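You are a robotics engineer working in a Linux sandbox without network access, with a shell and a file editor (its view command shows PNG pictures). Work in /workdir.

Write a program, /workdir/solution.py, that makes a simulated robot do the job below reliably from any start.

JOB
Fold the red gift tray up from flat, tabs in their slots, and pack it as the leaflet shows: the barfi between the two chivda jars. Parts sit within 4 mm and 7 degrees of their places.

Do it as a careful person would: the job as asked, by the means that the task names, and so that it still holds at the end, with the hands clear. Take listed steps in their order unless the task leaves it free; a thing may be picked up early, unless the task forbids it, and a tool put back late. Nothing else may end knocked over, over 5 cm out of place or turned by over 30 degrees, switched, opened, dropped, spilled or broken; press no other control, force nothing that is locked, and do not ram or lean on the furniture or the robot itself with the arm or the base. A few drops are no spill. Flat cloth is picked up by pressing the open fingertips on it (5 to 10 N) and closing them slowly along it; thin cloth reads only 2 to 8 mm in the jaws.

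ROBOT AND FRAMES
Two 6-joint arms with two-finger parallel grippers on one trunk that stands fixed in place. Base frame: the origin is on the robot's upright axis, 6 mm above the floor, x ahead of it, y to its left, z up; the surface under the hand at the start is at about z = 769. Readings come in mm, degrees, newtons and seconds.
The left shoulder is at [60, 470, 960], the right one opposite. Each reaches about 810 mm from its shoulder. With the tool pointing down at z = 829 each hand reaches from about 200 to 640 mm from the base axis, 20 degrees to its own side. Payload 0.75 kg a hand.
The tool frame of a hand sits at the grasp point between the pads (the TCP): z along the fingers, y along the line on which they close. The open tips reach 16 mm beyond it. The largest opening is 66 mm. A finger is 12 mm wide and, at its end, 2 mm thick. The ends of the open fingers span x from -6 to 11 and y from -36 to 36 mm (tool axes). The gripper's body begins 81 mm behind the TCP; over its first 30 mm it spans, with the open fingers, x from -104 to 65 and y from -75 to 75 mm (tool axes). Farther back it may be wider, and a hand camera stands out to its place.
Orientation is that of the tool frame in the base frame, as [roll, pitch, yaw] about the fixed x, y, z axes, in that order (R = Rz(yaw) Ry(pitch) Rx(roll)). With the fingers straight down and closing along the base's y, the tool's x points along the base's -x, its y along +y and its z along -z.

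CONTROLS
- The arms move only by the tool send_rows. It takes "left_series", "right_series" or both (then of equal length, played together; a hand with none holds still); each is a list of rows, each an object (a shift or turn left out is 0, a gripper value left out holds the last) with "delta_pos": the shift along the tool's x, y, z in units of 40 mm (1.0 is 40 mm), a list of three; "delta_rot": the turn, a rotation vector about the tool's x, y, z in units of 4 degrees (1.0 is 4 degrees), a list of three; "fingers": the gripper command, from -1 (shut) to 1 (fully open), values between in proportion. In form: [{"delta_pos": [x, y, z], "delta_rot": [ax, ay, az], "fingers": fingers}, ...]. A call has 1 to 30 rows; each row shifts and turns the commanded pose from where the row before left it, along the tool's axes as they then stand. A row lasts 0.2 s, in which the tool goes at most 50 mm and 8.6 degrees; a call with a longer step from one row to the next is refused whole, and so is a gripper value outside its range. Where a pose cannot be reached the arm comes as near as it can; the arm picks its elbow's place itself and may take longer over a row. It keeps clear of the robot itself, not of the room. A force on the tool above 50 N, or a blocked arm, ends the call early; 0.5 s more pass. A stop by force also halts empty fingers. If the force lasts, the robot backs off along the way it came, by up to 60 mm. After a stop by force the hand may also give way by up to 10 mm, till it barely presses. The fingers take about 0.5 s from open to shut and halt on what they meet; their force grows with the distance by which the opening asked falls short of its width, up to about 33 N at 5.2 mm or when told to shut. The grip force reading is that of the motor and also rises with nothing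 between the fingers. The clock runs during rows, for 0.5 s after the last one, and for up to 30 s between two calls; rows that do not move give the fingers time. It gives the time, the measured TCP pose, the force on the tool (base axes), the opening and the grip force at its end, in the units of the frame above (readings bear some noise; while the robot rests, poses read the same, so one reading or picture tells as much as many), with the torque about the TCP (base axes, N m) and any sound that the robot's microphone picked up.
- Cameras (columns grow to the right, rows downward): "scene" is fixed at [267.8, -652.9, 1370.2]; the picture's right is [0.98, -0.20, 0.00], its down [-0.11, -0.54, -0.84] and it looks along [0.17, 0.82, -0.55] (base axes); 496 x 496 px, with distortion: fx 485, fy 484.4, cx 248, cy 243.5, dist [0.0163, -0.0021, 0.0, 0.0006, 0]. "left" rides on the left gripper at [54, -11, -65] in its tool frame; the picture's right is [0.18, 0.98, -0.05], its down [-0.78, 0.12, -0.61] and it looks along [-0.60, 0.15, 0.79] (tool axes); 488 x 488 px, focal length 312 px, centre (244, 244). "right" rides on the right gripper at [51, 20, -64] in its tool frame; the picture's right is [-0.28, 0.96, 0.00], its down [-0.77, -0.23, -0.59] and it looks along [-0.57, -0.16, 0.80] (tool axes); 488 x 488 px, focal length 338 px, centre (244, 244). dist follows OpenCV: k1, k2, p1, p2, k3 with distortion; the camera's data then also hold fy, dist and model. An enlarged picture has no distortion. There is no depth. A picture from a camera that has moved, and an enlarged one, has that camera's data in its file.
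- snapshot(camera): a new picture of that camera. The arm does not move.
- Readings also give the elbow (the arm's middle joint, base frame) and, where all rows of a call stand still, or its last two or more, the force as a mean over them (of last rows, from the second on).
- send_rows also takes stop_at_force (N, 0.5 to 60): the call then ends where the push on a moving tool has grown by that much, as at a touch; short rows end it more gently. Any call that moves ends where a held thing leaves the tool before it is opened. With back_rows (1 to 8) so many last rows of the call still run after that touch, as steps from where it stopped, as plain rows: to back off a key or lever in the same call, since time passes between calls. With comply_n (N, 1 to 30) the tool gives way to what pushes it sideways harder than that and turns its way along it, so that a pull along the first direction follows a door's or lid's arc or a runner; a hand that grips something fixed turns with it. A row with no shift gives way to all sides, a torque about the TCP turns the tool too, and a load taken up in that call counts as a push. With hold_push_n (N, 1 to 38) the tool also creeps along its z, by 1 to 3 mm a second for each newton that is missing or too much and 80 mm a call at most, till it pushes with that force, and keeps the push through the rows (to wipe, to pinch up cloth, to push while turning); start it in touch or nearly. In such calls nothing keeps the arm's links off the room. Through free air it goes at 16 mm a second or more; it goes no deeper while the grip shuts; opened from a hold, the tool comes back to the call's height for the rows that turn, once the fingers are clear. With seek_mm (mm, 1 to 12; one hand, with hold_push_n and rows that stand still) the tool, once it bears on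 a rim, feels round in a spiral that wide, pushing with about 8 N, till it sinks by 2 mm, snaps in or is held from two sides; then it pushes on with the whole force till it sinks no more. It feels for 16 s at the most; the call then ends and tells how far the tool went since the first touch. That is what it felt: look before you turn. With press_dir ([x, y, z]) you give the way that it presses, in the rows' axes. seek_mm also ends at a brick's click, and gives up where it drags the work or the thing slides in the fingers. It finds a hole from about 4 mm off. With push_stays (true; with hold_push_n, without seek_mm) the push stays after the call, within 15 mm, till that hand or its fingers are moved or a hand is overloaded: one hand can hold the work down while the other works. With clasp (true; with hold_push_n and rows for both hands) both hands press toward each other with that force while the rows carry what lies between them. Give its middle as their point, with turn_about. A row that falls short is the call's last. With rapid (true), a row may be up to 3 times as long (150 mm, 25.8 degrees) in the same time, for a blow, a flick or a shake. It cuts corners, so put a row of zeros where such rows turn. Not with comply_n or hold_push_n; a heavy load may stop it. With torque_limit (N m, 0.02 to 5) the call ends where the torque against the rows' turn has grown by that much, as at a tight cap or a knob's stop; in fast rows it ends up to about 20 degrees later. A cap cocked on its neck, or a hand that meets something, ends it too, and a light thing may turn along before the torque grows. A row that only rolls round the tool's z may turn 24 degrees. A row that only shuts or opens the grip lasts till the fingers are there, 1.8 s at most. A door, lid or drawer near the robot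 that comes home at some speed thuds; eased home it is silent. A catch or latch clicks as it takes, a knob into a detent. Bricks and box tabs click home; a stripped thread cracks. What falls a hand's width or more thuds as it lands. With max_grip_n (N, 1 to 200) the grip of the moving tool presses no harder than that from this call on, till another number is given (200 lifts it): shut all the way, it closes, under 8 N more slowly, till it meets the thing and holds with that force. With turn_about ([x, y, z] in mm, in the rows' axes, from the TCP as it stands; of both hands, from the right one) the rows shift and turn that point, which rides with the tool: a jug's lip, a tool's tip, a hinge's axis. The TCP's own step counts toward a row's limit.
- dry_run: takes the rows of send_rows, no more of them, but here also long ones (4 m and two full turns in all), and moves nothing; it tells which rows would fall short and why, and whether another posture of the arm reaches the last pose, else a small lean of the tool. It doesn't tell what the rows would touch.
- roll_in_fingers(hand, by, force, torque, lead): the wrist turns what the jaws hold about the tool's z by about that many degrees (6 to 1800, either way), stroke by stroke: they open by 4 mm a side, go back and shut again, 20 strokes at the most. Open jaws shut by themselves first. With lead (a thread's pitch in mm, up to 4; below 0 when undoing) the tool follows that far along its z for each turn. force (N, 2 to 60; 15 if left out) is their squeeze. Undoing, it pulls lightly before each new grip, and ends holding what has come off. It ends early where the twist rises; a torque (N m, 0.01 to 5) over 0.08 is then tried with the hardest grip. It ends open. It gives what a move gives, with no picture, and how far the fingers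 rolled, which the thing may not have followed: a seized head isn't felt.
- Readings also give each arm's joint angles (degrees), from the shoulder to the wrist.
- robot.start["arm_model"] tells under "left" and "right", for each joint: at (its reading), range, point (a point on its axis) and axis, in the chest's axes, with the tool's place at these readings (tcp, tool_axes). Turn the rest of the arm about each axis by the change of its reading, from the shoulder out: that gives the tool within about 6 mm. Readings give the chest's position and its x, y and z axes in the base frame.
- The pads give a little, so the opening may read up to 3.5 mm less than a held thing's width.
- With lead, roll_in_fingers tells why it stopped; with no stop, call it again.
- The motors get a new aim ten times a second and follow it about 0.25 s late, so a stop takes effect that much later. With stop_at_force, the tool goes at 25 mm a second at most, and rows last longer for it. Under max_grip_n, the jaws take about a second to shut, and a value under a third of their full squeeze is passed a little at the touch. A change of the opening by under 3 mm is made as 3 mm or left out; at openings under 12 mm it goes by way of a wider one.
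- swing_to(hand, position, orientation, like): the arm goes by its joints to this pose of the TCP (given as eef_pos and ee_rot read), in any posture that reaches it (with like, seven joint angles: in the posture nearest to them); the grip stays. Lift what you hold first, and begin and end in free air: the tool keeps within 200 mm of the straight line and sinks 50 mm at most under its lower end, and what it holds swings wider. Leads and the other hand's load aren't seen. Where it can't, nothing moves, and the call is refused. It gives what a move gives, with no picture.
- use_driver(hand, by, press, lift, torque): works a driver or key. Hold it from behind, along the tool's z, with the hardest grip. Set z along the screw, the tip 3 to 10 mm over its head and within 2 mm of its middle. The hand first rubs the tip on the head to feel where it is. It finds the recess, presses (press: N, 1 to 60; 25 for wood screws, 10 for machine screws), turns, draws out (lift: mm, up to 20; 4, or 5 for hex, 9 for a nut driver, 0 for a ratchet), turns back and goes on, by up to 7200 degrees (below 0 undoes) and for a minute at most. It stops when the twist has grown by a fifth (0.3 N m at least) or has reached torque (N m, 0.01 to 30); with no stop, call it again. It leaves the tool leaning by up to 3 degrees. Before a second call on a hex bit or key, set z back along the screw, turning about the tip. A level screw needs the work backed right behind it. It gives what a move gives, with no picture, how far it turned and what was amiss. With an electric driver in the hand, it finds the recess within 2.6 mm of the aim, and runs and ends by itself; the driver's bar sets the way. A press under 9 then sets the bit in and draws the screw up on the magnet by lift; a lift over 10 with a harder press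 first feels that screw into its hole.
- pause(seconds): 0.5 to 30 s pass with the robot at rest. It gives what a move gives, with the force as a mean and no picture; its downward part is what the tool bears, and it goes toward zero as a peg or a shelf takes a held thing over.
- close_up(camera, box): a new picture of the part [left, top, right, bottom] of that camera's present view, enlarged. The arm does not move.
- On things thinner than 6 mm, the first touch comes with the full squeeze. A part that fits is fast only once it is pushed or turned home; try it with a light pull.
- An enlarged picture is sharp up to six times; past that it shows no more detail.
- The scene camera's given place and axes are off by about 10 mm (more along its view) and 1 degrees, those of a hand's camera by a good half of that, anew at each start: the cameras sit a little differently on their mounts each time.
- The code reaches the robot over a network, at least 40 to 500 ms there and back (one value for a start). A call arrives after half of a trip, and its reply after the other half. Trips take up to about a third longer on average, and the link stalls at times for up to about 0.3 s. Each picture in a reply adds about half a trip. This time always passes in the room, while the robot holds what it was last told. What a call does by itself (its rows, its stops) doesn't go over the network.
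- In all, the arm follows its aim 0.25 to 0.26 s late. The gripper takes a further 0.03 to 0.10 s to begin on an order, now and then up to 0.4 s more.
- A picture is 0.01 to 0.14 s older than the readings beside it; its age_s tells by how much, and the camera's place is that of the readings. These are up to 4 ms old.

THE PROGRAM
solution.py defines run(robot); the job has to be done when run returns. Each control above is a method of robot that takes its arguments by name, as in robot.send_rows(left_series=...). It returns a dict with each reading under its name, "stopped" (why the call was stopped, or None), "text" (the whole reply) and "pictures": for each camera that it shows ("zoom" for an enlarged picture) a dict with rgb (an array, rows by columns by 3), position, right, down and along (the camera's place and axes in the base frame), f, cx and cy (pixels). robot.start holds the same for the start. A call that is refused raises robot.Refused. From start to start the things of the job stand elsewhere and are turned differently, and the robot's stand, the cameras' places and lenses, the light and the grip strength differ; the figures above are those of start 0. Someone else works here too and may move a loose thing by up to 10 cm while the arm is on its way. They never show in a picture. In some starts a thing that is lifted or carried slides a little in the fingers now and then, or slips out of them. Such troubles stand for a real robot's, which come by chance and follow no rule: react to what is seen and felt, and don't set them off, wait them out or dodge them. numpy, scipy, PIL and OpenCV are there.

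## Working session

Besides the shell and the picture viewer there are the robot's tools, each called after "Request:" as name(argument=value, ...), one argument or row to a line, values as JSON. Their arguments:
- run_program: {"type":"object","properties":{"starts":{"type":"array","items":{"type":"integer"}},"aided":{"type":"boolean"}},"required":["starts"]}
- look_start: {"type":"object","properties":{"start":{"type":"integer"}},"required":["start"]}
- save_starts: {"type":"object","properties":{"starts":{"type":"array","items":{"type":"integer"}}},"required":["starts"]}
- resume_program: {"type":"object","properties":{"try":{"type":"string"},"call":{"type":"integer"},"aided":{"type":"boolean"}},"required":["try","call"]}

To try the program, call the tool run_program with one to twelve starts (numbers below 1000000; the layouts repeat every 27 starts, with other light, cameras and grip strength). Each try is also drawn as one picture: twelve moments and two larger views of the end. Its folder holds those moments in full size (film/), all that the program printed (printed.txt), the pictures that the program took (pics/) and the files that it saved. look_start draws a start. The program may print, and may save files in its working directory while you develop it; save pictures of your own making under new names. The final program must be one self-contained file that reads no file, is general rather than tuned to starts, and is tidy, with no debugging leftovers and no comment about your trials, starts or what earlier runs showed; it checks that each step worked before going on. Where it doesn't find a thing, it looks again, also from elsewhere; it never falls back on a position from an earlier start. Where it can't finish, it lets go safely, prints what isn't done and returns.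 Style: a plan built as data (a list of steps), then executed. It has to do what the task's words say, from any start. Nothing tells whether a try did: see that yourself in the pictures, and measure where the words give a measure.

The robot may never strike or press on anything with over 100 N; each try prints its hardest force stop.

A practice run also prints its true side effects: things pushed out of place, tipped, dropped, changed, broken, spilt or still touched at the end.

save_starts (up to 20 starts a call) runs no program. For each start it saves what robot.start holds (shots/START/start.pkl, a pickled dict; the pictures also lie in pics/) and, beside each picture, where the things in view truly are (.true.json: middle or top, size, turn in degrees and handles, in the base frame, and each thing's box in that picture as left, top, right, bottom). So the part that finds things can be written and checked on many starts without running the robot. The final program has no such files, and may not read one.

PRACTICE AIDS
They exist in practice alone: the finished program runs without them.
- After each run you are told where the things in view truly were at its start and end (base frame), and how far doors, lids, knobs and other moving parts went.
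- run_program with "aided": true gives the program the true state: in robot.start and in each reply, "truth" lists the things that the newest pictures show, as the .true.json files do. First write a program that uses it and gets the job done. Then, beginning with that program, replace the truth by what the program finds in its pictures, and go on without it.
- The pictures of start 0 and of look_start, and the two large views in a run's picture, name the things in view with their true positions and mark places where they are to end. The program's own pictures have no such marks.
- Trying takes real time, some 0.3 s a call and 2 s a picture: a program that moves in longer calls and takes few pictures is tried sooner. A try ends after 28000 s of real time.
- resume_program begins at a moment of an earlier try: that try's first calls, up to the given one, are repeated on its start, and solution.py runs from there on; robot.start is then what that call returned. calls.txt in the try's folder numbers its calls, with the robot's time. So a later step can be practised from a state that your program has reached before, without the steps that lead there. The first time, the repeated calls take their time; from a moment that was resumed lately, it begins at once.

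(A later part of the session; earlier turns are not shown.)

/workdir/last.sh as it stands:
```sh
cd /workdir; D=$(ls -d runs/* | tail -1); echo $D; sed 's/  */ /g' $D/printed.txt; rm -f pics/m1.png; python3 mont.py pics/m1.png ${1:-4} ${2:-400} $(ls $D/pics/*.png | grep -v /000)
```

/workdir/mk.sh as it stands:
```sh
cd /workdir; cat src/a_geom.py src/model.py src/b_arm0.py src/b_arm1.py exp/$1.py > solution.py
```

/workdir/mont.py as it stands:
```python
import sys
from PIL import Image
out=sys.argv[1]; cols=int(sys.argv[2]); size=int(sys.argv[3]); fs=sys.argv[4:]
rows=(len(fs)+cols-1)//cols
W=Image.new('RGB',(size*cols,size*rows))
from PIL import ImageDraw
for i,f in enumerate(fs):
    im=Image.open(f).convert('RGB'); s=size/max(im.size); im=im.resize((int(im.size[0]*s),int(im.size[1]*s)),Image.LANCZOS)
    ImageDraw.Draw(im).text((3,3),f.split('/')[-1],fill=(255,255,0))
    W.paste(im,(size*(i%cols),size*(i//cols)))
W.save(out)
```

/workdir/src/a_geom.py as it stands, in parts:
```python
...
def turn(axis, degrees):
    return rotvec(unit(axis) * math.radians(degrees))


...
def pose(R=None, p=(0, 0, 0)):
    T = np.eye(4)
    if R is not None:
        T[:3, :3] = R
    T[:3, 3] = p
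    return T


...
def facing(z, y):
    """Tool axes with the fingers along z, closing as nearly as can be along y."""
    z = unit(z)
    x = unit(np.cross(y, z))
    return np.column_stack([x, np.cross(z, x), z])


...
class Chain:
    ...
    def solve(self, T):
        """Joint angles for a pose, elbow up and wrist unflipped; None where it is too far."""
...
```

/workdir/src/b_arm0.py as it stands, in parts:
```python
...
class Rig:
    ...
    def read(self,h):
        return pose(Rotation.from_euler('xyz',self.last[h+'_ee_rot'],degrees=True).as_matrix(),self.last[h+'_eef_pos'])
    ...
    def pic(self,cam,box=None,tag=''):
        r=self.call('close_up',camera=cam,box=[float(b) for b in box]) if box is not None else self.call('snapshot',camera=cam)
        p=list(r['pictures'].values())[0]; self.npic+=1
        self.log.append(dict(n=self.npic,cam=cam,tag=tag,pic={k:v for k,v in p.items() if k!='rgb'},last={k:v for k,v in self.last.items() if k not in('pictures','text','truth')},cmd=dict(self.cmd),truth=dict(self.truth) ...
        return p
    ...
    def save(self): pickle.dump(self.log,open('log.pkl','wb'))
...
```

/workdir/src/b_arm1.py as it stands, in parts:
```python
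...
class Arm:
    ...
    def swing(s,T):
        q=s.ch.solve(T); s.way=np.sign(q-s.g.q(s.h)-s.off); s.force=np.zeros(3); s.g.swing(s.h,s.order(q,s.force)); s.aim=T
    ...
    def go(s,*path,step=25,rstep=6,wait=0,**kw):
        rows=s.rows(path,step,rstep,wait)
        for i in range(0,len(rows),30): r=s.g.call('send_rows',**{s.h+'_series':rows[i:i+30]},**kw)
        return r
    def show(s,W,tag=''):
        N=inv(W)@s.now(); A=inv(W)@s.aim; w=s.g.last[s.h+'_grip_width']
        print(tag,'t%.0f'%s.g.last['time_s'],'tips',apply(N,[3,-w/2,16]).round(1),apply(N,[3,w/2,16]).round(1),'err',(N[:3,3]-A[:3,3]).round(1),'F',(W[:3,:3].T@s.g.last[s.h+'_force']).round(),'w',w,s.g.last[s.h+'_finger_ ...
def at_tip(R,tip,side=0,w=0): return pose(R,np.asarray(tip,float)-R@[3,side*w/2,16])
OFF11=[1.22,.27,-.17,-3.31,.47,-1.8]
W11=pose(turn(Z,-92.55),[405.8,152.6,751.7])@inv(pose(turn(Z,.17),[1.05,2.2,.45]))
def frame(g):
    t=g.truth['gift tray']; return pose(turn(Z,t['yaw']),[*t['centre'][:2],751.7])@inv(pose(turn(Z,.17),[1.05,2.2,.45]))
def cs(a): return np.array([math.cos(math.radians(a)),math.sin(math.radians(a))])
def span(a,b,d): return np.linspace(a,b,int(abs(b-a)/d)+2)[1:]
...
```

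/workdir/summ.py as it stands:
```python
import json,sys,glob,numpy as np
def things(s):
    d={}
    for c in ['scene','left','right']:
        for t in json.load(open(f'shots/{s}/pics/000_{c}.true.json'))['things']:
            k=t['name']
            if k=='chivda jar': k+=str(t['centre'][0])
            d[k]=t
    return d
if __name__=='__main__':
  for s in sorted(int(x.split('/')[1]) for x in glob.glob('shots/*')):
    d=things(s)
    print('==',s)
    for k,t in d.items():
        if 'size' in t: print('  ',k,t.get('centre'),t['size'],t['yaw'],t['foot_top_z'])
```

View /workdir/pics/m1.png

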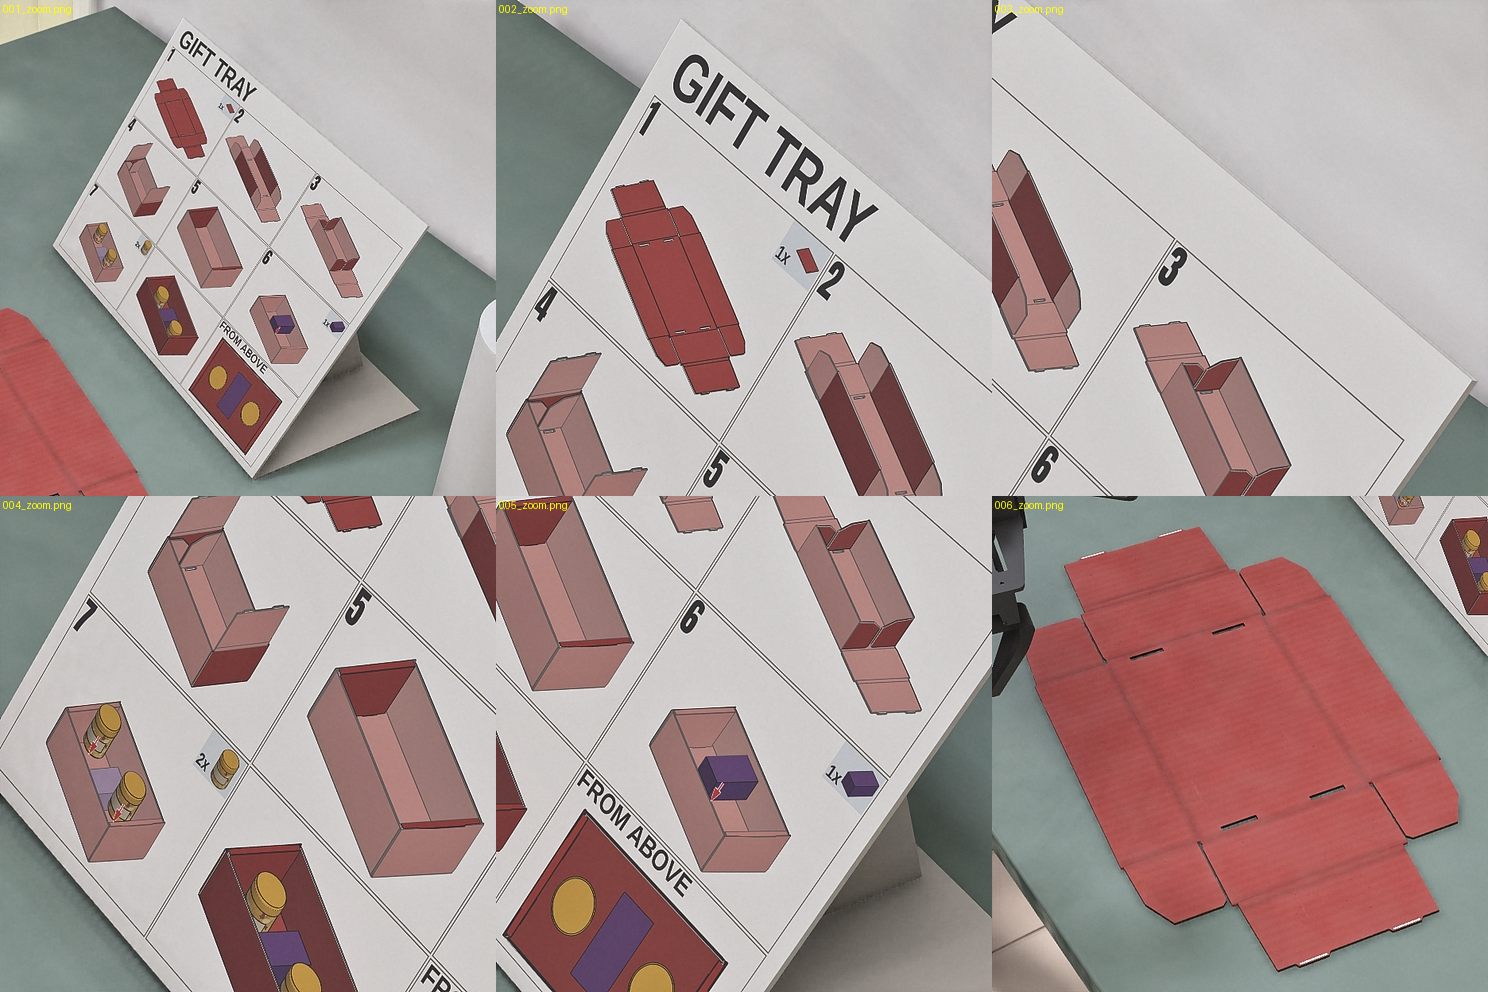

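```bash
cd /workdir && cat > t6.py <<'E'
from summ import *
import math
L=np.array([60,470]);R=np.array([60,-470])
for s in range(27):
    d=things(s); t=d['gift tray']; c=np.array(t['centre'][:2]); a=math.radians(t['yaw']); U=np.array([math.cos(a),math.sin(a)]); V=np.array([-U[1],U[0]])
    P=lambda u,v:c+u*U+v*V
    n=lambda p:int(np.linalg.norm(p))
    b=d.get('snack board'); its=[d[k]['centre'][:2] for k in d if k.startswith(('barfi','chivda'))]
    print('%2d'%s,c.astype(int),int(t['yaw']),'z',int(t['foot_top_z'][0]),'| L ctr',n(c-L),'back',n(P(0,132)-L),'rtip',n(P(239,0)-L),'ltip',n(P(-239,0)-L),'| R ctr',n(c-R),'flr',n(P(85,-45)-R),'rtip',n(P(239,0)-R),'| brd',b and (np.array(b['centre'][:2]).astype(int).tolist(),int(b['yaw'])),'R',[n(p-R) for p in its],'L',[n(p-L) for p in its])
E
python3 t6.py; pip list 2>/dev/null | head -30
```

```text
 0 [483 211] -60 z 769 | L ctr 495 back 570 rtip 715 ltip 307 | R ctr 801 flr 723 rtip 720 | brd ([477, -167], -65) R [609, 430, 528] L [797, 733, 758]
 1 [449 283] -101 z 781 | L ctr 431 back 560 rtip 543 ltip 437 | R ctr 847 flr 753 rtip 621 | brd ([446, -80], -87) R [632, 514, 556] L [714, 614, 664]
 2 [487  83] -110 z 808 | L ctr 576 back 700 rtip 702 ltip 534 | R ctr 698 flr 604 rtip 476 | brd ([562, -249], -99) R [633, 463, 538] L [939, 813, 859]
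 3 [374 204] -81 z 728 | L ctr 411 back 507 rtip 612 ltip 278 | R ctr 743 flr 647 rtip 561 | brd ([395, -151], -95) R [543, 420, 450] L [763, 663, 717]
 4 [508 225] -105 z 783 | L ctr 510 back 639 rtip 612 ltip 510 | R ctr 826 flr 732 rtip 603 | brd ([481, -121], -94) R [611, 487, 527] L [795, 674, 741]
 5 [470 201] -126 z 739 | L ctr 490 back 622 rtip 535 ltip 555 | R ctr 786 flr 707 rtip 548 | brd ([468, -204], -86) R [565, 394, 475] L [798, 760, 796]
 6 [396 333] -86 z 750 | L ctr 362 back 484 rtip 515 ltip 335 | R ctr 870 flr 774 rtip 665 | brd ([471, -65], -57) R [672, 472, 553] L [662, 674, 667]
 7 [423 322] -89 z 776 | L ctr 392 back 515 rtip 533 ltip 370 | R ctr 871 flr 775 rtip 663 | brd ([518, -19], -98) R [684, 604, 627] L [759, 604, 667]
 8 [477 176] -90 z 799 | L ctr 510 back 622 rtip 676 ltip 420 | R ctr 768 flr 673 rtip 582 | brd None R [664, 504, 583] L [967, 803, 912]
 9 [536 257] -90 z 790 | L ctr 521 back 644 rtip 656 ltip 476 | R ctr 868 flr 773 rtip 681 | brd ([476, -141], -74) R [623, 464, 543] L [774, 707, 747]
10 [350 280] -85 z 735 | L ctr 346 back 457 rtip 529 ltip 273 | R ctr 804 flr 707 rtip 598 | brd ([385, -134], -92) R [538, 426, 455] L [729, 648, 698]
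11 [406 153] -93 z 752 | L ctr 469 back 577 rtip 648 ltip 366 | R ctr 712 flr 616 rtip 508 | brd ([441, -240], -86) R [545, 400, 451] L [838, 744, 793]
12 [523 208] -72 z 792 | L ctr 531 back 628 rtip 726 ltip 390 | R ctr 821 flr 734 rtip 700 | brd ([558, -133], -89) R [701, 534, 601] L [840, 709, 795]
13 [478 247] -103 z 731 | L ctr 473 back 602 rtip 583 ltip 471 | R ctr 829 flr 735 rtip 605 | brd ([397, -136], -92) R [542, 438, 463] L [724, 631, 691]
14 [508 221] -77 z 773 | L ctr 512 back 616 rtip 695 ltip 394 | R ctr 823 flr 732 rtip 679 | brd ([547, -138], -109) R [645, 520, 578] L [877, 720, 805]
15 [485 193] -86 z 755 | L ctr 507 back 617 rtip 678 ltip 410 | R ctr 787 flr 692 rtip 612 | brd ([451, -160], -76) R [621, 423, 513] L [773, 756, 744]
16 [325 264] -87 z 730 | L ctr 335 back 443 rtip 524 ltip 254 | R ctr 780 flr 684 rtip 567 | brd ([443, -111], -85) R [592, 469, 531] L [752, 654, 686]
17 [482 194] -91 z 752 | L ctr 504 back 619 rtip 663 ltip 427 | R ctr 786 flr 690 rtip 596 | brd ([470, -195], -80) R [583, 402, 489] L [812, 739, 759]
18 [434 182] -93 z 743 | L ctr 472 back 585 rtip 638 ltip 389 | R ctr 751 flr 655 rtip 549 | brd ([365, -170], -76) R [504, 355, 450] L [727, 674, 697]
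19 [464 315] -53 z 799 | L ctr 432 back 514 rtip 647 ltip 262 | R ctr 882 flr 807 rtip 808 | brd None R [638, 426, 555] L [763, 694, 731]
20 [437 271] -61 z 775 | L ctr 426 back 510 rtip 639 ltip 261 | R ctr 831 flr 747 rtip 725 | brd ([443, -166], -98) R [557, 421, 475] L [823, 678, 772]
21 [555 262] -92 z 794 | L ctr 536 back 661 rtip 660 ltip 504 | R ctr 883 flr 787 rtip 692 | brd ([529, -108], -92) R [653, 529, 601] L [815, 690, 724]
22 [453  68] -87 z 780 | L ctr 562 back 656 rtip 758 ltip 414 | R ctr 666 flr 572 rtip 504 | brd None R [542, 368, 472] L [947, 867, 914]
23 [421 216] -71 z 731 | L ctr 441 back 529 rtip 650 ltip 284 | R ctr 775 flr 684 rtip 635 | brd ([448, -150], -74) R [601, 434, 506] L [767, 716, 713]
24 [484 192] -89 z 743 | L ctr 507 back 620 rtip 671 ltip 421 | R ctr 786 flr 690 rtip 601 | brd ([448, -141], -98) R [595, 446, 532] L [788, 653, 708]
25 [400 222] -74 z 718 | L ctr 420 back 512 rtip 626 ltip 274 | R ctr 771 flr 678 rtip 615 | brd ([440, -182], -80) R [547, 411, 486] L [771, 743, 765]
26 [456 303] -71 z 766 | L ctr 429 back 535 rtip 615 ltip 323 | R ctr 868 flr 777 rtip 723 | brd ([470, -97], -105) R [611, 519, 534] L [771, 634, 695]
```

```bash
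cd /workdir && ls runs; for r in 009 010 011; do echo == $r; sed 's/  */ /g' runs/${r}_*/printed.txt | cut -c1-170; done; cat exp/e5.py exp/e6.py
```

```text
002_start8
005_start11
006_start11
007_start11
008_start11
009_start11
010_start11
011_start11
012_start11
013_start11
== 009
in t68 tips [-78.3 77.3 30.9] [-77.9 114.9 20.7] err [ 1.8 0.9 -0.7] F [ 7. 16. -4.] w 39.0 0.1 | [437 155 753] y-88 t0 bw=39
shut t71 tips [-79.4 80.1 39. ] [-79.4 85.5 37.6] err [ 0.4 -1.2 1.2] F [ 1. 0. -2.] w 5.6 16.7 | [410 153 754] y-87 t0 bw=42
0 t73 tips [-78.4 72. 46. ] [-78.4 78. 46. ] err [1.5 2.4 4.7] F [ 6. 11. 0.] w 6.0 16.8 | [409 154 754] y-87 t0 bw=53
15 t75 tips [-80. 63.2 46.5] [-80.1 69.7 48.4] err [-0.2 4.1 6.5] F [4. 9. 3.] w 6.8 16.9 | [400 156 753] y-88 t0 bw=54
STOPPED stopped in row 3 (left hand): the held thing left the tool; the commanded pose is now the measured one
EXTRA {'stopped in row 3 (left hand)': 'the held thing left the tool; the commanded pose is now the measured one'}
25 t77 tips [-82.1 55.9 38.5] [-82.1 55.9 38.5] err [-2. 0.6 -0.6] F [-1. 1. -0.] w 0.0 25.5 | [375 154 753] y-86 t0 bw=34
35 t78 tips [-83.7 50.7 30.2] [-83.7 50.7 30.2] err [-3.6 1.9 -5.8] F [ 4. 7. -4.] w 0.0 24.9 | [367 148 757] y-84 t3 bw=30
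45 t80 tips [-84.9 45.2 26.3] [-84.9 45.2 26.3] err [-4.6 2.1 -5.7] F [-0. 2. 5.] w 0.0 25.7 | [362 144 762] y-81 t7 bw=30
55 t81 tips [-85.3 39.9 21.5] [-85.3 39.9 21.5] err [-5.2 1.7 -5.5] F [0. 2. 5.] w 0.0 25.8 | [358 141 766] y-80 t11 bw=28
62 t82 tips [-82.6 39.5 27.3] [-82.6 39.5 27.3] err [-2.5 4. 4. ] F [-4. -1. 19.] w 0.0 26.0 | [357 139 753] y-80 t0 bw=23
open t84 tips [-82.8 35.3 18.9] [-83.1 44.3 36.3] err [-2.8 4.3 4.2] F [-4. -1. 17.] w 19.6 0.0 | [354 138 753] y-80 t0 bw=14
out t87 tips [-82.5 13.2 59.7] [-82.7 35. 80.9] err [-2.4 0.3 -7.5] F [ 2. 2. -6.] w 30.4 0.0 | [349 138 753] y-80 t0 bw=24
30s t118 tips [-82.3 13.3 61. ] [-82.6 35.1 82.2] err [-2.3 0.4 -6.2] F [ 1. 4. -5.] w 30.4 0.0 | [349 138 753] y-80 t0 bw=24
 
== 010
d 13.457665705125287
down t68 tips [-29.7 55.4 2.6] [-30.3 120.7 8.2] err [-0.1 -0.3 -0.5] F [ 1. -1. 16.] w 65.6 0.1 | [437 155 753] y-88 t0 bw=39
(20, 66) t70 tips [-31.4 53.5 2.7] [-32.8 115.7 24.2] err [-2.1 -1.7 -0.7] F [4. 7. 5.] w 65.8 0.1 | [435 156 753] y-88 t0 bw=47
(35, 60) t71 tips [-31.7 54.4 3.3] [-33.7 104.8 37.8] err [-2.7 -0.3 0.5] F [3. 4. 8.] w 61.0 0.0 | [433 155 753] y-87 t0 bw=63
(45, 50) t72 tips [-31.9 55.8 4.5] [-34. 94.4 43.1] err [-2.8 2. 3.2] F [-1. 1. 21.] w 54.6 10.0 | [424 155 753] y-86 t0 bw=65
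(45, 40) t74 tips [-32.2 55.7 4.4] [-34.1 94. 43.3] err [-3. 5.2 6.7] F [-4. 1. 20.] w 54.6 10.0 | [424 155 753] y-86 t0 bw=66
(45, 30) t75 tips [-32.2 56. 4.2] [-34.3 94. 43.5] err [-3.1 8.8 10.1] F [ 0. 3. 25.] w 54.7 10.5 | [424 155 753] y-86 t0 bw=66
(45, 20) t76 tips [-32.3 55.9 4.3] [-34.4 93.6 43.8] err [-3.2 12. 13.8] F [-0. 6. 24.] w 54.7 10.7 | [424 155 753] y-86 t0 bw=67
(45, 14) t77 tips [-31.7 55.7 4.4] [-34. 93.3 44.1] err [-2.8 13.8 16.1] F [ 1. 7. 24.] w 54.7 10.7 | [424 155 753] y-86 t0 bw=67
(45, 9) t78 tips [-31.3 55.4 4.4] [-33.7 92.8 44.4] err [-2.5 15.1 17.9] F [ 2. 8. 24.] w 54.8 10.4 | [424 155 753] y-86 t0 bw=67
open t81 tips [-29.2 55. 4.6] [-31.3 101.9 50.4] err [-0.3 -0.3 1.4] F [-4. -5. 5.] w 65.6 0.2 | [425 153 753] y-87 t0 bw=39
back t84 tips [-29. 55.5 2.6] [-29.3 121.1 8. ] err [ 0.7 -0.1 -0.5] F [-4. -7. 8.] w 65.8 0.0 | [425 153 753] y-87 t0 bw=39
up t85 tips [-29.1 55.1 91.3] [-29.4 120.9 96.9] err [ 0.6 -0.4 1.2] F [ 0. -0. -4.] w 66.0 0.1 | [424 153 753] y-87 t0 bw=39
d 13.598138013608029
down t89 tips [-29.8 54.8 3. ] [-30. 120.2 8.6] err [ 0.1 -0.7 -0.1] F [-3. -3. 17.] w 65.6 0.1 | [424 153 753] y-87 t0 bw=39
(20, 66) t90 tips [-30.2 54. 3.2] [-32. 116.1 25. ] err [-1.1 -1.1 -0.1] F [4. 8. 6.] w 65.8 0.0 | [424 153 753] y-87 t0 bw=50
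(35, 60) t92 tips [-30.2 54.7 3.9] [-32.5 105.1 38.4] err [-1.3 0.1 1.1] F [4. 6. 8.] w 61.1 0.1 | [420 153 753] y-86 t0 bw=62
(45, 50) t93 tips [-31.2 56.4 4.2] [-33.1 95.4 43. ] err [-2.1 3. 3. ] F [-0. 1. 20.] w 55.0 9.8 | [412 152 753] y-86 t0 bw=64
(45, 40) t94 tips [-31.2 55.8 3.9] [-33.1 94.2 43. ] err [-2.1 5.4 6.3] F [ 0. 2. 21.] w 54.8 10.1 | [412 152 753] y-86 t0 bw=65
(45, 30) t95 tips [-30.8 56.2 4.5] [-32.6 94.3 43.9] err [-1.7 9.1 10.5] F [ 0. 5. 22.] w 54.8 9.8 | [412 152 753] y-86 t0 bw=66
(45, 20) t96 tips [-30.6 56.3 4.7] [-32.6 94.1 44.6] err [-1.6 12.5 14.3] F [ 1. 6. 24.] w 55.0 10.5 | [412 152 753] y-86 t0 bw=66
(45, 14) t97 tips [-30.7 55.9 4. ] [-32.9 93.7 44.1] err [-1.8 14.2 15.9] F [-1. 7. 25.] w 55.1 10.8 | [412 152 753] y-86 t0 bw=66
open t100 tips [-29.4 54.9 3.8] [-31.1 101.4 49.2] err [-0.3 -0.4 0.4] F [-2. -4. 5.] w 65.0 0.0 | [412 151 753] y-86 t0 bw=39
back t103 tips [-28.8 54.5 3.1] [-29.2 119.8 8.5] err [ 1. -1.1 -0.1] F [-4. -7. 9.] w 65.6 0.0 | [411 151 753] y-86 t0 bw=39
up t104 tips [-28. 55.8 91.6] [-28.3 121.3 97.2] err [1.8 0.3 1.5] F [ 2. 2. -5.] w 65.8 0.0 | [410 152 753] y-86 t0 bw=39
30s t135 tips [-27.7 56.1 93.3] [-28. 121.6 99.1] err [2. 0.6 3.4] F [ 5. 4. -5.] w 65.8 0.1 | [410 152 753] y-86 t0 bw=39
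 
== 011
UNREACH [ 57.25844288 44.14568997 86.59067908 180. 0.73636905 -180. ]
UNREACH [ 57.25844288 45.60855598 86.38679196 180. 1.99534793 -180. ]
UNREACH [ 57.25844288 47.10860538 86.09825462 180. 3.20686 -180. ]
R t69 tips [ 95. -13.4 22.7] [ 66.8 -55.1 22.6] err [-4.1 -4.2 -0.4] F [ 8. -7. 5.] w 50.3 0.0 | [437 155 753] y-88 t0 bw=39
UNREACH [ 57.25844288 47.64216117 85.97720649 180. 3.61936766 -180. ]
UNREACH [ 57.25844288 48.18005652 85.84572833 -180. 4.02578485 -180. ]
UNREACH [ 57.25844288 48.72223951 85.70379976 180. 4.42603927 -180. ]
UNREACH [ 57.25844288 49.26865993 85.55139844 -180. 4.82005837 -180. ]
UNREACH [ 57.25844288 49.81926935 85.38849992 180. 5.20776928 -180. ]
UNREACH [ 57.25844288 49.81926935 85.38849992 180. 5.20776928 -180. ]
R t71 tips [94.2 -5.3 15.6] [ 65.9 -47. 14.9] err [-4.7 3.6 12. ] F [ 4. -4. 16.] w 50.4 0.2 | [437 155 753] y-88 t0 bw=39
60 t74 tips [-62. 36.8 32.3] [-62.9 102.8 32.1] err [-2.6 2.3 -1.9] F [ 5. 13. -4.] w 66.0 0.1 | [436 156 754] y-88 t0 bw=54
90 t76 tips [-66.4 11.7 40.5] [-68.1 77.7 40.6] err [-7.4 6.8 -1.9] F [ 4. 12. -4.] w 66.0 0.0 | [428 156 754] y-85 t0 bw=69
120 t78 tips [-68.1 -7.4 39. ] [-70.2 58.6 39.4] err [-9.3 8.4 1.2] F [ 2. 12. -3.] w 66.0 0.0 | [414 152 753] y-79 t0 bw=69
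135 t80 tips [-66.5 -16.1 34.7] [-68.6 49.8 35.3] err [-7.7 8.4 3.1] F [-2. 6. -2.] w 66.0 0.0 | [406 150 753] y-76 t0 bw=67
150 t82 tips [-66.2 -23.9 25.9] [-68. 42. 26.5] err [-7.3 7.5 2.5] F [-3. 3. 0.] w 66.0 0.0 | [397 146 753] y-72 t0 bw=63
165 t83 tips [-66.8 -27.5 15.4] [-68.7 38.5 16.1] err [-7.8 8.5 1.8] F [-2. 3. 5.] w 66.0 0.0 | [390 142 753] y-68 t0 bw=56
175 t84 tips [-66.9 -28.8 8.3] [-68.7 37.1 9. ] err [-7.8 8.7 1.6] F [-3. 3. 4.] w 66.0 0.0 | [386 140 753] y-67 t0 bw=51
back t88 tips [-59.7 13.6 41.4] [-60.1 79.6 41. ] err [ 0. -0.2 -0.4] F [-4. -9. 2.] w 66.0 0.1 | [385 140 753] y-66 t0 bw=39
up t90 tips [-60.2 15.2 121.7] [-60.3 81.2 121.6] err [-0.3 1.2 1.7] F [ 0. 1. -5.] w 66.0 0.1 | [385 140 753] y-66 t0 bw=39
30s t120 tips [-60.4 14.9 121.8] [-60.5 80.9 121.6] err [-0.5 1. 1.7] F [ 1. 1. -5.] w 66.0 0.0 | [385 140 753] y-66 t0 bw=39
 
def run(robot):
    g=Rig(robot); g.pic('scene'); W=frame(g)
    L=Arm(g,'left',OFF11)
    R0=facing(-Z,Y); s=1
    def P(al,tip,w,F=0,wc=None,side=0): return (W@at_tip(turn(X,s*al)@R0,[-80,s*tip[0],tip[1]],s*side,w),w if wc is None else wc,[0,0,-F])
    H=np.array([69,0])
    L.swing(P(0,(100,110),40)[0])
    L.go(P(-15,H+63*cs(40)+[10,15],40),P(-15,H+63*cs(40)+[0,-14],40),P(-15,H+63*cs(40)+[-22,-14],40),step=8); L.show(W,'in')
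    L.go(P(-15,H+40*cs(68),0),wait=5,max_grip_n=15,step=4); L.show(W,'shut'); a0=-15; g.pic('left')
    for al in (0,15,25,35,45,55,62):
        L.go(*[P(b,H+[0,1.5]+40*cs(b+85),0,1,side=0) for b in span(a0,al,4)]); L.show(W,al); a0=al
    g.pic('scene'); g.pic('left')
    L.go((L.aim,20),wait=2); L.show(W,'open')
    L.go(P(50,H+50*cs(125),30,side=0),P(45,H+90*cs(120),30,side=0),step=8); L.show(W,'out')
    g.pic('scene'); g.call('pause',seconds=30); L.show(W,'30s')
    g.save(); print(' '*2500)
def run(robot):
    g=Rig(robot); g.pic('scene'); W=frame(g)
    L=Arm(g,'left',OFF11)
    R0=facing(-Z,Y); s=1
    def P(al,d,z,w,F=0): return (W@at_tip(turn(X,s*al)@R0,[-30,s*(69-d),z],-s,w),w,[0,0,-F])
    L.swing(P(5,12,110,66)[0])
    for k in range(2):
        W=frame(g); th=g.truth['back wall']['now']; d=min(50,62-63*cs(th)[0]); print('d',d)
        L.go(P(5,d,80,66),P(5,d,10,66),step=12,max_grip_n=12); L.go(P(5,d,3,66),P(5,d,3,66,14),step=4); L.show(W,'down')
        for al,w in ((20,66),(35,60),(45,50),(45,40),(45,30),(45,20),(45,14))+(((45,9),) if k==0 else ()):
            L.go(P(al,d,3,w,14),step=3,rstep=4); L.show(W,(al,w))
        g.pic('scene'); g.pic('left')
        L.go(P(45,d,3,66,10),step=4); L.show(W,'open')
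        L.go(*[P(a,d,3,66,8) for a in span(45,5,5)]); L.show(W,'back')
        L.go(P(5,d,90,66)); L.show(W,'up')
    g.pic('scene'); g.call('pause',seconds=30); L.show(W,'30s')
    g.save(); print(' '*2500)
```

```bash
cd /workdir && cat >> src/b_arm1.py <<'E'
def ok(ch,T):
    q=ch.solve(T); return q is not None and np.all(q>ch.range[:,0]+1) and np.all(q<ch.range[:,1]-1)
def ratchet(g,L,C,length,lean,passes,target=112,N=8,F=12,sg=None):
    if sg is None: sg=[s for s in (1,-1) if all(ok(L.ch,C@at_tip(turn(X,a)@facing(-Z,s*Y),[0,0,3],-s,60)) for a in (0,lean/2,lean))][0]
    R0=facing(-Z,sg*Y)
    def P(al,w,F=0,z=3,wc=None,d=0): return (C@at_tip(turn(X,al)@R0,[0,d,z],-sg,w),w if wc is None else wc,[0,0,-F])
    d0=length+3-66
    L.swing(P(-3,66,z=110,d=d0)[0])
    L.go(P(-3,66,z=15,d=d0),step=14,max_grip_n=N); L.go(P(-3,66,d=d0),P(-3,66,F,d=d0),step=3); L.show(C,'down')
    rest=0
    for k in range(passes):
        we=length*cs(rest+3)[0]-3
        L.go(P(-3,we,F,wc=we-8),step=2,wait=3); L.show(C,'shut'); w=g.last['left_grip_width']
        while w<we-5 and w>10:
            we=max(4,w-10); L.go(P(-3,we,F,wc=max(0,we-8)),step=2,wait=2); L.show(C,'more'); w=g.last['left_grip_width']
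        rel=math.degrees(math.acos(min(1,(w+2 if w>10 else 0)/length))) if k else 3
        al=min(lean,target-rel); wc=L.width
        L.go(*[P(a,w,F,wc=wc) for a in span(-3,al,4)]); L.show(C,'lean %d'%al)
        rest=0.6*(al+rel-14)
        L.go(P(al,66,F),step=4,wait=1); L.go(*[P(a,66,F) for a in span(al,-3,6)]); L.show(C,'back')
        if al<lean: break
    L.go(P(-3,66,z=10),P(-3,66,z=110),step=15); L.show(C,'up')
E
cat > exp/e9.py <<'E'
def run(robot):
    g=Rig(robot); g.scene=robot.start['pictures']['scene']; W=W11
    L=Arm(g,'left',OFF11)
    g.swing('right',pose(facing(-Z,Y),[330,-350,1050])); g.pic('scene')
    ratchet(g,L,W@pose(None,[-20,69,0]),63,55,5); g.pic('scene')
    ratchet(g,L,frame(g)@pose(turn(Z,180),[-20,-69,0]),63,55,5); g.pic('scene')
    g.save(); print(' '*2500)
E
sh mk.sh e9
```

```text
(no output)
```

Request:
run_program(
  starts=[11],
  aided=true,
)

```text
start 11: the program ran to its end; ended at 112 s after 49 calls; force stops 0; side effects: none; picture: runs/014_start11/film.png
truly, at the start (base frame, mm): gift tray middle [406.0, 153.0, 753.0], turned -93.0 degrees; barfi pack middle [543.0, -216.0, 777.0], turned -152.0 degrees; chivda jar middle [364.0, -210.0, 787.0], turned 124.0 degrees; chivda jar middle [440.0, -227.0, 787.0], turned -78.0 degrees; snack board middle [441.0, -240.0, 757.0], turned -86.0 degrees; gift tray front wall middle [305.0, 157.0, 753.0], turned to 0.0 degrees (shut 90.0, open 0.0); gift tray right front ear middle [301.0, 21.0, 753.0], turned to 0.0 degrees (shut 90.0, open 0.0); gift tray right outer wall middle [400.0, 13.0, 753.0], turned to 0.0 degrees (shut 90.0, open 0.0); gift tray right inner wall middle [397.0, -56.0, 753.0], turned to 0.0 degrees (shut 90.0, open 0.0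); gift tray right wall top middle [398.0, -22.0, 753.0], turned to 0.0 degrees (shut 90.0, open 0.0); gift tray left front ear middle [313.0, 293.0, 753.0], turned to 0.0 degrees (shut 90.0, open 0.0); gift tray back wall middle [506.0, 148.0, 753.0], turned to 0.0 degrees (shut 90.0, open 0.0); gift tray right back ear middle [499.0, 12.0, 753.0], turned to 0.0 degrees (shut 90.0, open 0.0); gift tray left outer wall middle [412.0, 292.0, 753.0], turned to 0.0 degrees (shut 90.0, open 0.0); gift tray left wall top middle [414.0, 327.0, 753.0], turned to 0.0 degrees (shut 90.0, open 0.0); gift tray left inner wall middle [415.0, 362.0, 753.0], turned to 0.0 degrees (shut 90.0, open 0.0)
truly, at the end (base frame, mm): gift tray middle [398.0, 154.0, 753.0], turned -89.0 degrees; barfi pack middle [543.0, -216.0, 777.0], turned -152.0 degrees; chivda jar middle [364.0, -210.0, 787.0], turned 124.0 degrees; chivda jar middle [440.0, -227.0, 787.0], turned -78.0 degrees; gift tray front wall middle [309.0, 152.0, 778.0], turned to 50.9 degrees (shut 90.0, open 0.0); gift tray left front ear middle [306.0, 288.0, 777.0], turned to 0.1 degrees (shut 90.0, open 0.0); gift tray right front ear middle [313.0, 16.0, 777.0], turned to 0.0 degrees (shut 90.0, open 0.0); gift tray left outer wall middle [394.0, 294.0, 753.0], turned to 0.0 degrees (shut 90.0, open 0.0); gift tray left wall top middle [393.0, 329.0, 753.0], turned to -0.0 degrees (shut 90.0, open 0.0); gift tray right outer wall middle [401.0, 14.0, 753.0], turned to 0.0 degrees (shut 90.0, open 0.0); gift tray back wall middle [498.0, 157.0, 757.0], turned to 6.0 degrees (shut 90.0, open 0.0); gift tray left inner wall middle [392.0, 363.0, 753.0], turned to -0.0 degrees (shut 90.0, open 0.0); gift tray right wall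 top middle [402.0, -21.0, 753.0], turned to -0.0 degrees (shut 90.0, open 0.0); gift tray left back ear middle [493.0, 293.0, 756.0], turned to -0.3 degrees (shut 90.0, open 0.0); gift tray right inner wall middle [403.0, -55.0, 753.0], turned to -0.0 degrees (shut 90.0, open 0.0); gift tray right back ear middle [500.0, 21.0, 756.0], turned to -0.2 degrees (shut 90.0, open 0.0)
truly, parts that move: gift tray front wall turns from 90 (shut) to 0 (open) degrees: 0 at the start, 0 to 98.9 on the way, 50.9 at the end; gift tray right front ear turns from 90 (shut) to 0 (open) degrees: 0 at the start, 0 to 0 on the way, 0 at the end; gift tray right outer wall turns from 90 (shut) to 0 (open) degrees: 0 at the start, 0 to 0.9 on the way, 0 at the end; gift tray right inner wall turns from 90 (shut) to 0 (open) degrees: 0 at the start, -0.1 to 0 on the way, -0 at the end; gift tray right wall top turns from 90 (shut) to 0 (open) degrees: 0 at the start, -0.1 to 0 on the way, -0 at the end; gift tray left front ear turns from 90 (shut) to 0 (open) degrees: 0 at the start, 0 to 0.1 on the way, 0.1 at the end; gift tray back wall turns from 90 (shut) to 0 (open) degrees: 0 at the start, 0 to 6 on the way, 6 at the end; gift tray right back ear turns from 90 (shut) to 0 (open) degrees: 0 at the start, -0.2 to 0 on the way, -0.2 at the end
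```

```bash
cd /workdir && sh last.sh 3 496
```

```text
runs/014_start11
down t8 tips [-0.6 1. 2.9] [-0.5 66.8 -0.1] err [-0.7 0.8 0.2] F [ 1. -1. 15.] w 65.8 0.0 | [406 153 753] y-93 t0 
shut t9 tips [-1.8 2.8 2.4] [-2. 58.1 -0.4] err [-2. 0.5 -0.4] F [4. 9. 4.] w 55.4 8.1 | [402 154 753] y-92 t0 
lean 55 t13 tips [-2.7 0.8 3.3] [-3.7 29.8 43.8] err [-3.1 -0.4 -2. ] F [-1. -0. 17.] w 49.8 0.1 | [400 154 758] y-92 t4 bw=3
back t17 tips [-1.6 1.1 3.2] [-1.7 66.9 -0.3] err [-1.6 1. 0.2] F [-5. -9. 12.] w 65.9 0.0 | [400 154 753] y-92 t0 bw=4
shut t19 tips [-2.6 2.4 2.7] [-3.2 56.5 0.2] err [-3. 3.5 -0.2] F [ 4. 11. 4.] w 54.2 6.1 | [401 154 758] y-92 t4 bw=4
lean 55 t23 tips [-2.6 1.5 4.4] [-3.5 27.5 40.1] err [-3. -0.8 -2.6] F [-1. 1. 14.] w 44.2 0.0 | [402 154 759] y-91 t5 bw=4
back t27 tips [-1.6 0.9 3.1] [-1.8 66.8 -0.2] err [-1.8 0.9 0.2] F [-3. -9. 12.] w 66.0 0.0 | [401 154 755] y-92 t1 bw=5
shut t30 tips [-2.8 -1.8 2.7] [-3.7 51.1 0.3] err [-3.4 3.3 -0.4] F [ 5. 10. 3.] w 53.0 6.0 | [395 154 757] y-91 t3 bw=5
lean 55 t33 tips [-2.8 2.2 4.1] [-3.6 23.5 33.1] err [-3.1 -2. -5.8] F [ 1. 1. 13.] w 36.0 0.1 | [400 154 760] y-90 t5 bw=5
back t37 tips [-1.7 0.9 2.5] [-2. 66.4 -0.6] err [-1.9 0.6 -0.3] F [-4. -7. 12.] w 65.6 0.0 | [398 155 758] y-91 t4 bw=5
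shut t40 tips [-2.7 -2.9 2.7] [-3.2 49.6 0.3] err [-3.1 2.6 -0.4] F [ 5. 11. 3.] w 52.6 6.0 | [394 156 759] y-91 t5 bw=5 low=1
lean 55 t44 tips [-2.8 1.7 4.2] [-3.5 22.4 32.1] err [-3. -2.7 -6. ] F [ 2. 3. 10.] w 34.7 0.0 | [400 154 759] y-89 t5 bw=5
back t48 tips [-1.5 1.8 2.9] [-1.7 67.6 -0.1] err [-1.7 1.6 0.1] F [-4. -7. 13.] w 65.8 0.0 | [399 154 758] y-89 t4 bw=5
shut t50 tips [-2.4 -2.8 3.1] [-3. 49.2 0.8] err [-2.9 2.6 0.1] F [ 6. 12. 3.] w 52.1 5.9 | [394 154 759] y-88 t5 bw=5 low=1
lean 55 t54 tips [-3.6 1.6 4.4] [-4.3 20.9 30.7] err [-3.8 -3.4 -6.4] F [ 2. 2. 12.] w 32.6 0.0 | [399 155 759] y-88 t4 bw=4
back t58 tips [-2.3 1.2 2.5] [-2.5 66.9 -0.6] err [-2.4 1. -0.3] F [-5. -9. 13.] w 65.8 0.0 | [398 155 757] y-88 t3 bw=4
up t60 tips [ -1.9 1.6 110.4] [ -2.9 67.3 107. ] err [-2.4 1.5 0.4] F [ 0. 2. -4.] w 65.8 0.1 | [398 155 753] y-88 t0 bw=5
down t68 tips [2.4 0.7 3.8] [ 2.1 66.1 0.4] err [2.2 0.4 0.9] F [ 2. -1. 19.] w 65.5 0.1 | [398 155 753] y-88 t0 bw=5
shut t70 tips [-0.6 3.6 3.1] [-0.1 60.3 0.4] err [-0.5 2. 0.4] F [ 6. 8. 17.] w 56.8 6.9 | [400 152 753] y-88 t0 bw=5
lean 55 t73 tips [-2.1 -2.7 7.2] [-1.6 30.4 52.6] err [-2. -2.3 3.9] F [ 3. 8. 22.] w 56.2 4.8 | [403 151 753] y-88 t0 bw=5 fw=56
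back t77 tips [ 1.2 -1.6 3.7] [ 0.9 64.2 0.5] err [ 1.1 -1.7 0.8] F [-5. -5. 3.] w 65.9 0.1 | [400 155 753] y-87 t0 bw=5 fw=20
shut t79 tips [-1.1 0.1 3.7] [-0.7 54.3 1.2] err [-1. 1.2 0.8] F [ 3. 6. 15.] w 54.2 8.6 | [400 152 753] y-87 t0 bw=5 fw=21
lean 55 t83 tips [-0.4 -2.2 4.3] [ 0. 29.1 47.4] err [-0.4 -2. 0.9] F [ 5. 8. 19.] w 53.3 5.4 | [400 152 753] y-87 t0 bw=5 fw=78
back t87 tips [ 1.8 -0.9 3.8] [ 1.3 64.8 0.5] err [ 1.6 -1. 0.8] F [-5. -5. 5.] w 65.8 0.0 | [398 155 753] y-87 t0 bw=5 fw=37
shut t90 tips [-1.1 1.9 3. ] [-0.9 47.4 0.7] err [-1.1 3.4 -0.1] F [ 3. 7. 16.] w 45.5 7.6 | [396 152 753] y-87 t0 bw=5 fw=36
lean 55 t94 tips [-0.8 -1.1 5.4] [-0.7 22.6 38.1] err [-1. -2.1 0.3] F [ 2. 3. 17.] w 40.4 6.4 | [397 151 753] y-88 t0 bw=5 fw=98
back t98 tips [ 2.5 -1.8 3.5] [ 1.8 63.9 0.1] err [ 2.2 -1.9 0.5] F [-3. -5. 6.] w 65.8 0.1 | [398 153 753] y-88 t0 bw=5 fw=48
shut t101 tips [-1.4 2.8 2.8] [-1.3 30.3 1.5] err [-1.4 -1.3 0.1] F [ 1. 4. 12.] w 27.6 1.5 | [395 150 753] y-88 t0 bw=5 fw=57
more t104 tips [-1.5 3.7 3. ] [-1.5 12.7 2.6] err [-1.6 -0.6 0.3] F [ 2. 4. 14.] w 9.0 1.2 | [393 150 753] y-88 t0 bw=5 fw=75
lean 22 t106 tips [-2.1 0.9 3.1] [-2. 9.7 6.6] err [-2.2 1.1 0.2] F [ 5. 9. 16.] w 9.4 2.0 | [396 149 753] y-89 t0 bw=5 fw=98
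back t110 tips [ 3.1 -2.7 3.6] [ 2.4 63. 0.1] err [ 2.8 -2.8 0.6] F [-3. -5. 6.] w 65.8 0.0 | [400 154 753] y-89 t0 bw=6 fw=50
up t112 tips [ 0.2 0.6 110.6] [ 0.1 66.4 106.7] err [0.2 0.7 0.4] F [ 0. -1. -5.] w 65.9 0.0 | [398 154 753] y-89 t0 bw=6 fw=50
 
```

```bash
cd /workdir && python3 - <<'E'
s=open('src/b_arm1.py').read()
s=s[:s.index('def ratchet')]+'''def ratchet(g,L,C,length,lean,passes,rest=0,target=118,N=7,F=20,sg=None):
    if sg is None: sg=[s for s in (1,-1) if all(ok(L.ch,C@at_tip(turn(X,a)@facing(-Z,s*Y),[0,0,3],-s,60)) for a in (0,lean/2,lean))][0]
    R0=facing(-Z,sg*Y)
    def P(al,w,F=0,z=3,wc=None,d=0): return (C@at_tip(turn(X,al)@R0,[0,d,z],-sg,w),w if wc is None else wc,[0,0,-F])
    d0=min(0,length*cs(rest)[0]+4-66)/2
    L.swing(P(-2,66,z=110,d=d0)[0])
    L.go(P(-2,66,z=15,d=d0),step=14,max_grip_n=N); L.go(P(-2,66,d=d0),P(-2,66,F,d=d0),step=3); L.show(C,'down')
    for k in range(passes):
        we=length*cs(rest+2)[0]-3
        L.go(P(-2,we,F,wc=we-8),step=2,wait=3); L.show(C,'shut'); w=g.last['left_grip_width']
        while rest>30 and w<we-5 and w>10:
            we=max(4,w-10); L.go(P(-2,we,F,wc=max(0,we-8)),step=2,wait=2); L.show(C,'more'); w=g.last['left_grip_width']
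        rel=math.degrees(math.acos(min(1,(w+3)/length))) if rest>10 else rest+2
        al=min(lean,target-rel); wc=0
        if w<=10: L.go(P(-2,w,F,wc=0),wait=2,max_grip_n=22); L.show(C,'tight'); w=g.last['left_grip_width']
        L.go(*[P(a,w,F,wc=wc) for a in span(-2,al,4)]); L.show(C,'lean %d'%al)
        rest=0.6*(al+rel-14); L.width=g.last['left_grip_width']
        L.go(P(al,66,F),step=4,wait=1); L.go(*[P(a,66,F) for a in span(al,-2,6)]); L.show(C,'back')
        if al<lean: break
    L.go(P(-2,66,z=10),P(-2,66,z=110),step=15); L.show(C,'up')
'''
open('src/b_arm1.py','w').write(s)
E
cat > exp/e10.py <<'E'
def run(robot):
    g=Rig(robot); g.pic('scene')
    L=Arm(g,'left',OFF11)
    ratchet(g,L,frame(g)@pose(turn(Z,180),[-20,-69,0]),63,55,2,rest=50,target=125); g.pic('scene')
    ratchet(g,L,frame(g)@pose(None,[-20,69,0]),63,55,5,rest=6,target=135); g.pic('scene')
    g.save(); print(' '*2500)
E
sh mk.sh e10; tail -3 runs/014_start11/calls.txt | cut -c1-200
```

```text
47 109.8 s send_rows
48 112.1 s send_rows
49 112.3 s snapshot
```

Request:
resume_program(
  try="014_start11",
  call=49,
  aided=true,
)

```text
start 11: the program ran to its end; ended at 192 s after 36 calls; force stops 0; side effects: none; picture: runs/015_start11/film.png
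truly, at the start (base frame, mm): gift tray middle [406.0, 153.0, 753.0], turned -93.0 degrees; barfi pack middle [543.0, -216.0, 777.0], turned -152.0 degrees; chivda jar middle [364.0, -210.0, 787.0], turned 124.0 degrees; chivda jar middle [440.0, -227.0, 787.0], turned -78.0 degrees; snack board middle [441.0, -240.0, 757.0], turned -86.0 degrees; gift tray front wall middle [305.0, 157.0, 753.0], turned to 0.0 degrees (shut 90.0, open 0.0); gift tray right front ear middle [301.0, 21.0, 753.0], turned to 0.0 degrees (shut 90.0, open 0.0); gift tray right outer wall middle [400.0, 13.0, 753.0], turned to 0.0 degrees (shut 90.0, open 0.0); gift tray right inner wall middle [397.0, -56.0, 753.0], turned to 0.0 degrees (shut 90.0, open 0.0); gift tray right wall top middle [398.0, -22.0, 753.0], turned to 0.0 degrees (shut 90.0, open 0.0); gift tray left front ear middle [313.0, 293.0, 753.0], turned to 0.0 degrees (shut 90.0, open 0.0); gift tray back wall middle [506.0, 148.0, 753.0], turned to 0.0 degrees (shut 90.0, open 0.0); gift tray right back ear middle [499.0, 12.0, 753.0], turned to 0.0 degrees (shut 90.0, open 0.0); gift tray left outer wall middle [412.0, 292.0, 753.0], turned to 0.0 degrees (shut 90.0, open 0.0); gift tray left wall top middle [414.0, 327.0, 753.0], turned to 0.0 degrees (shut 90.0, open 0.0); gift tray left inner wall middle [415.0, 362.0, 753.0], turned to 0.0 degrees (shut 90.0, open 0.0)
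truly, at the end (base frame, mm): gift tray middle [396.0, 155.0, 753.0], turned -89.0 degrees; barfi pack middle [543.0, -216.0, 777.0], turned -152.0 degrees; chivda jar middle [364.0, -210.0, 787.0], turned 124.0 degrees; chivda jar middle [440.0, -227.0, 787.0], turned -78.0 degrees; gift tray back wall middle [480.0, 157.0, 781.0], turned to 60.9 degrees (shut 90.0, open 0.0); gift tray left back ear middle [476.0, 293.0, 780.0], turned to -0.2 degrees (shut 90.0, open 0.0); gift tray right back ear middle [482.0, 21.0, 780.0], turned to -0.1 degrees (shut 90.0, open 0.0); gift tray left outer wall middle [393.0, 295.0, 753.0], turned to 0.1 degrees (shut 90.0, open 0.0); gift tray front wall middle [316.0, 154.0, 783.0], turned to 70.7 degrees (shut 90.0, open 0.0); gift tray right outer wall middle [399.0, 15.0, 753.0], turned to 0.0 degrees (shut 90.0, open 0.0); gift tray left wall top middle [392.0, 330.0, 753.0], turned to -0.0 degrees (shut 90.0, open 0.0); gift tray leaflet middle [731.0, 91.0, 883.0], turned -91.0 degrees; gift tray left front ear middle [313.0, 290.0, 782.0], turned to -1.0 degrees (shut 90.0, open 0.0); gift tray right wall top middle [399.0, -19.0, 753.0], turned to -0.0 degrees (shut 90.0, open 0.0); gift tray right front ear middle [319.0, 18.0, 782.0], turned to -1.0 degrees (shut 90.0, open 0.0); gift tray left inner wall middle [391.0, 365.0, 753.0], turned to -0.0 degrees (shut 90.0, open 0.0)
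truly, parts that move: gift tray front wall turns from 90 (shut) to 0 (open) degrees: 0 at the start, 0 to 135.3 on the way, 70.7 at the end; gift tray right front ear turns from 90 (shut) to 0 (open) degrees: 0 at the start, -2.9 to 0 on the way, -1 at the end; gift tray right outer wall turns from 90 (shut) to 0 (open) degrees: 0 at the start, 0 to 0.9 on the way, 0 at the end; gift tray right inner wall turns from 90 (shut) to 0 (open) degrees: 0 at the start, -0.1 to 0 on the way, -0 at the end; gift tray right wall top turns from 90 (shut) to 0 (open) degrees: 0 at the start, -0.1 to 0 on the way, -0 at the end; gift tray left front ear turns from 90 (shut) to 0 (open) degrees: 0 at the start, -2.9 to 0.1 on the way, -1 at the end; gift tray back wall turns from 90 (shut) to 0 (open) degrees: 0 at the start, 0 to 116.8 on the way, 60.9 at the end; gift tray right back ear turns from 90 (shut) to 0 (open) degrees: 0 at the start, -0.2 to 0 on the way, -0.1 at the end
```

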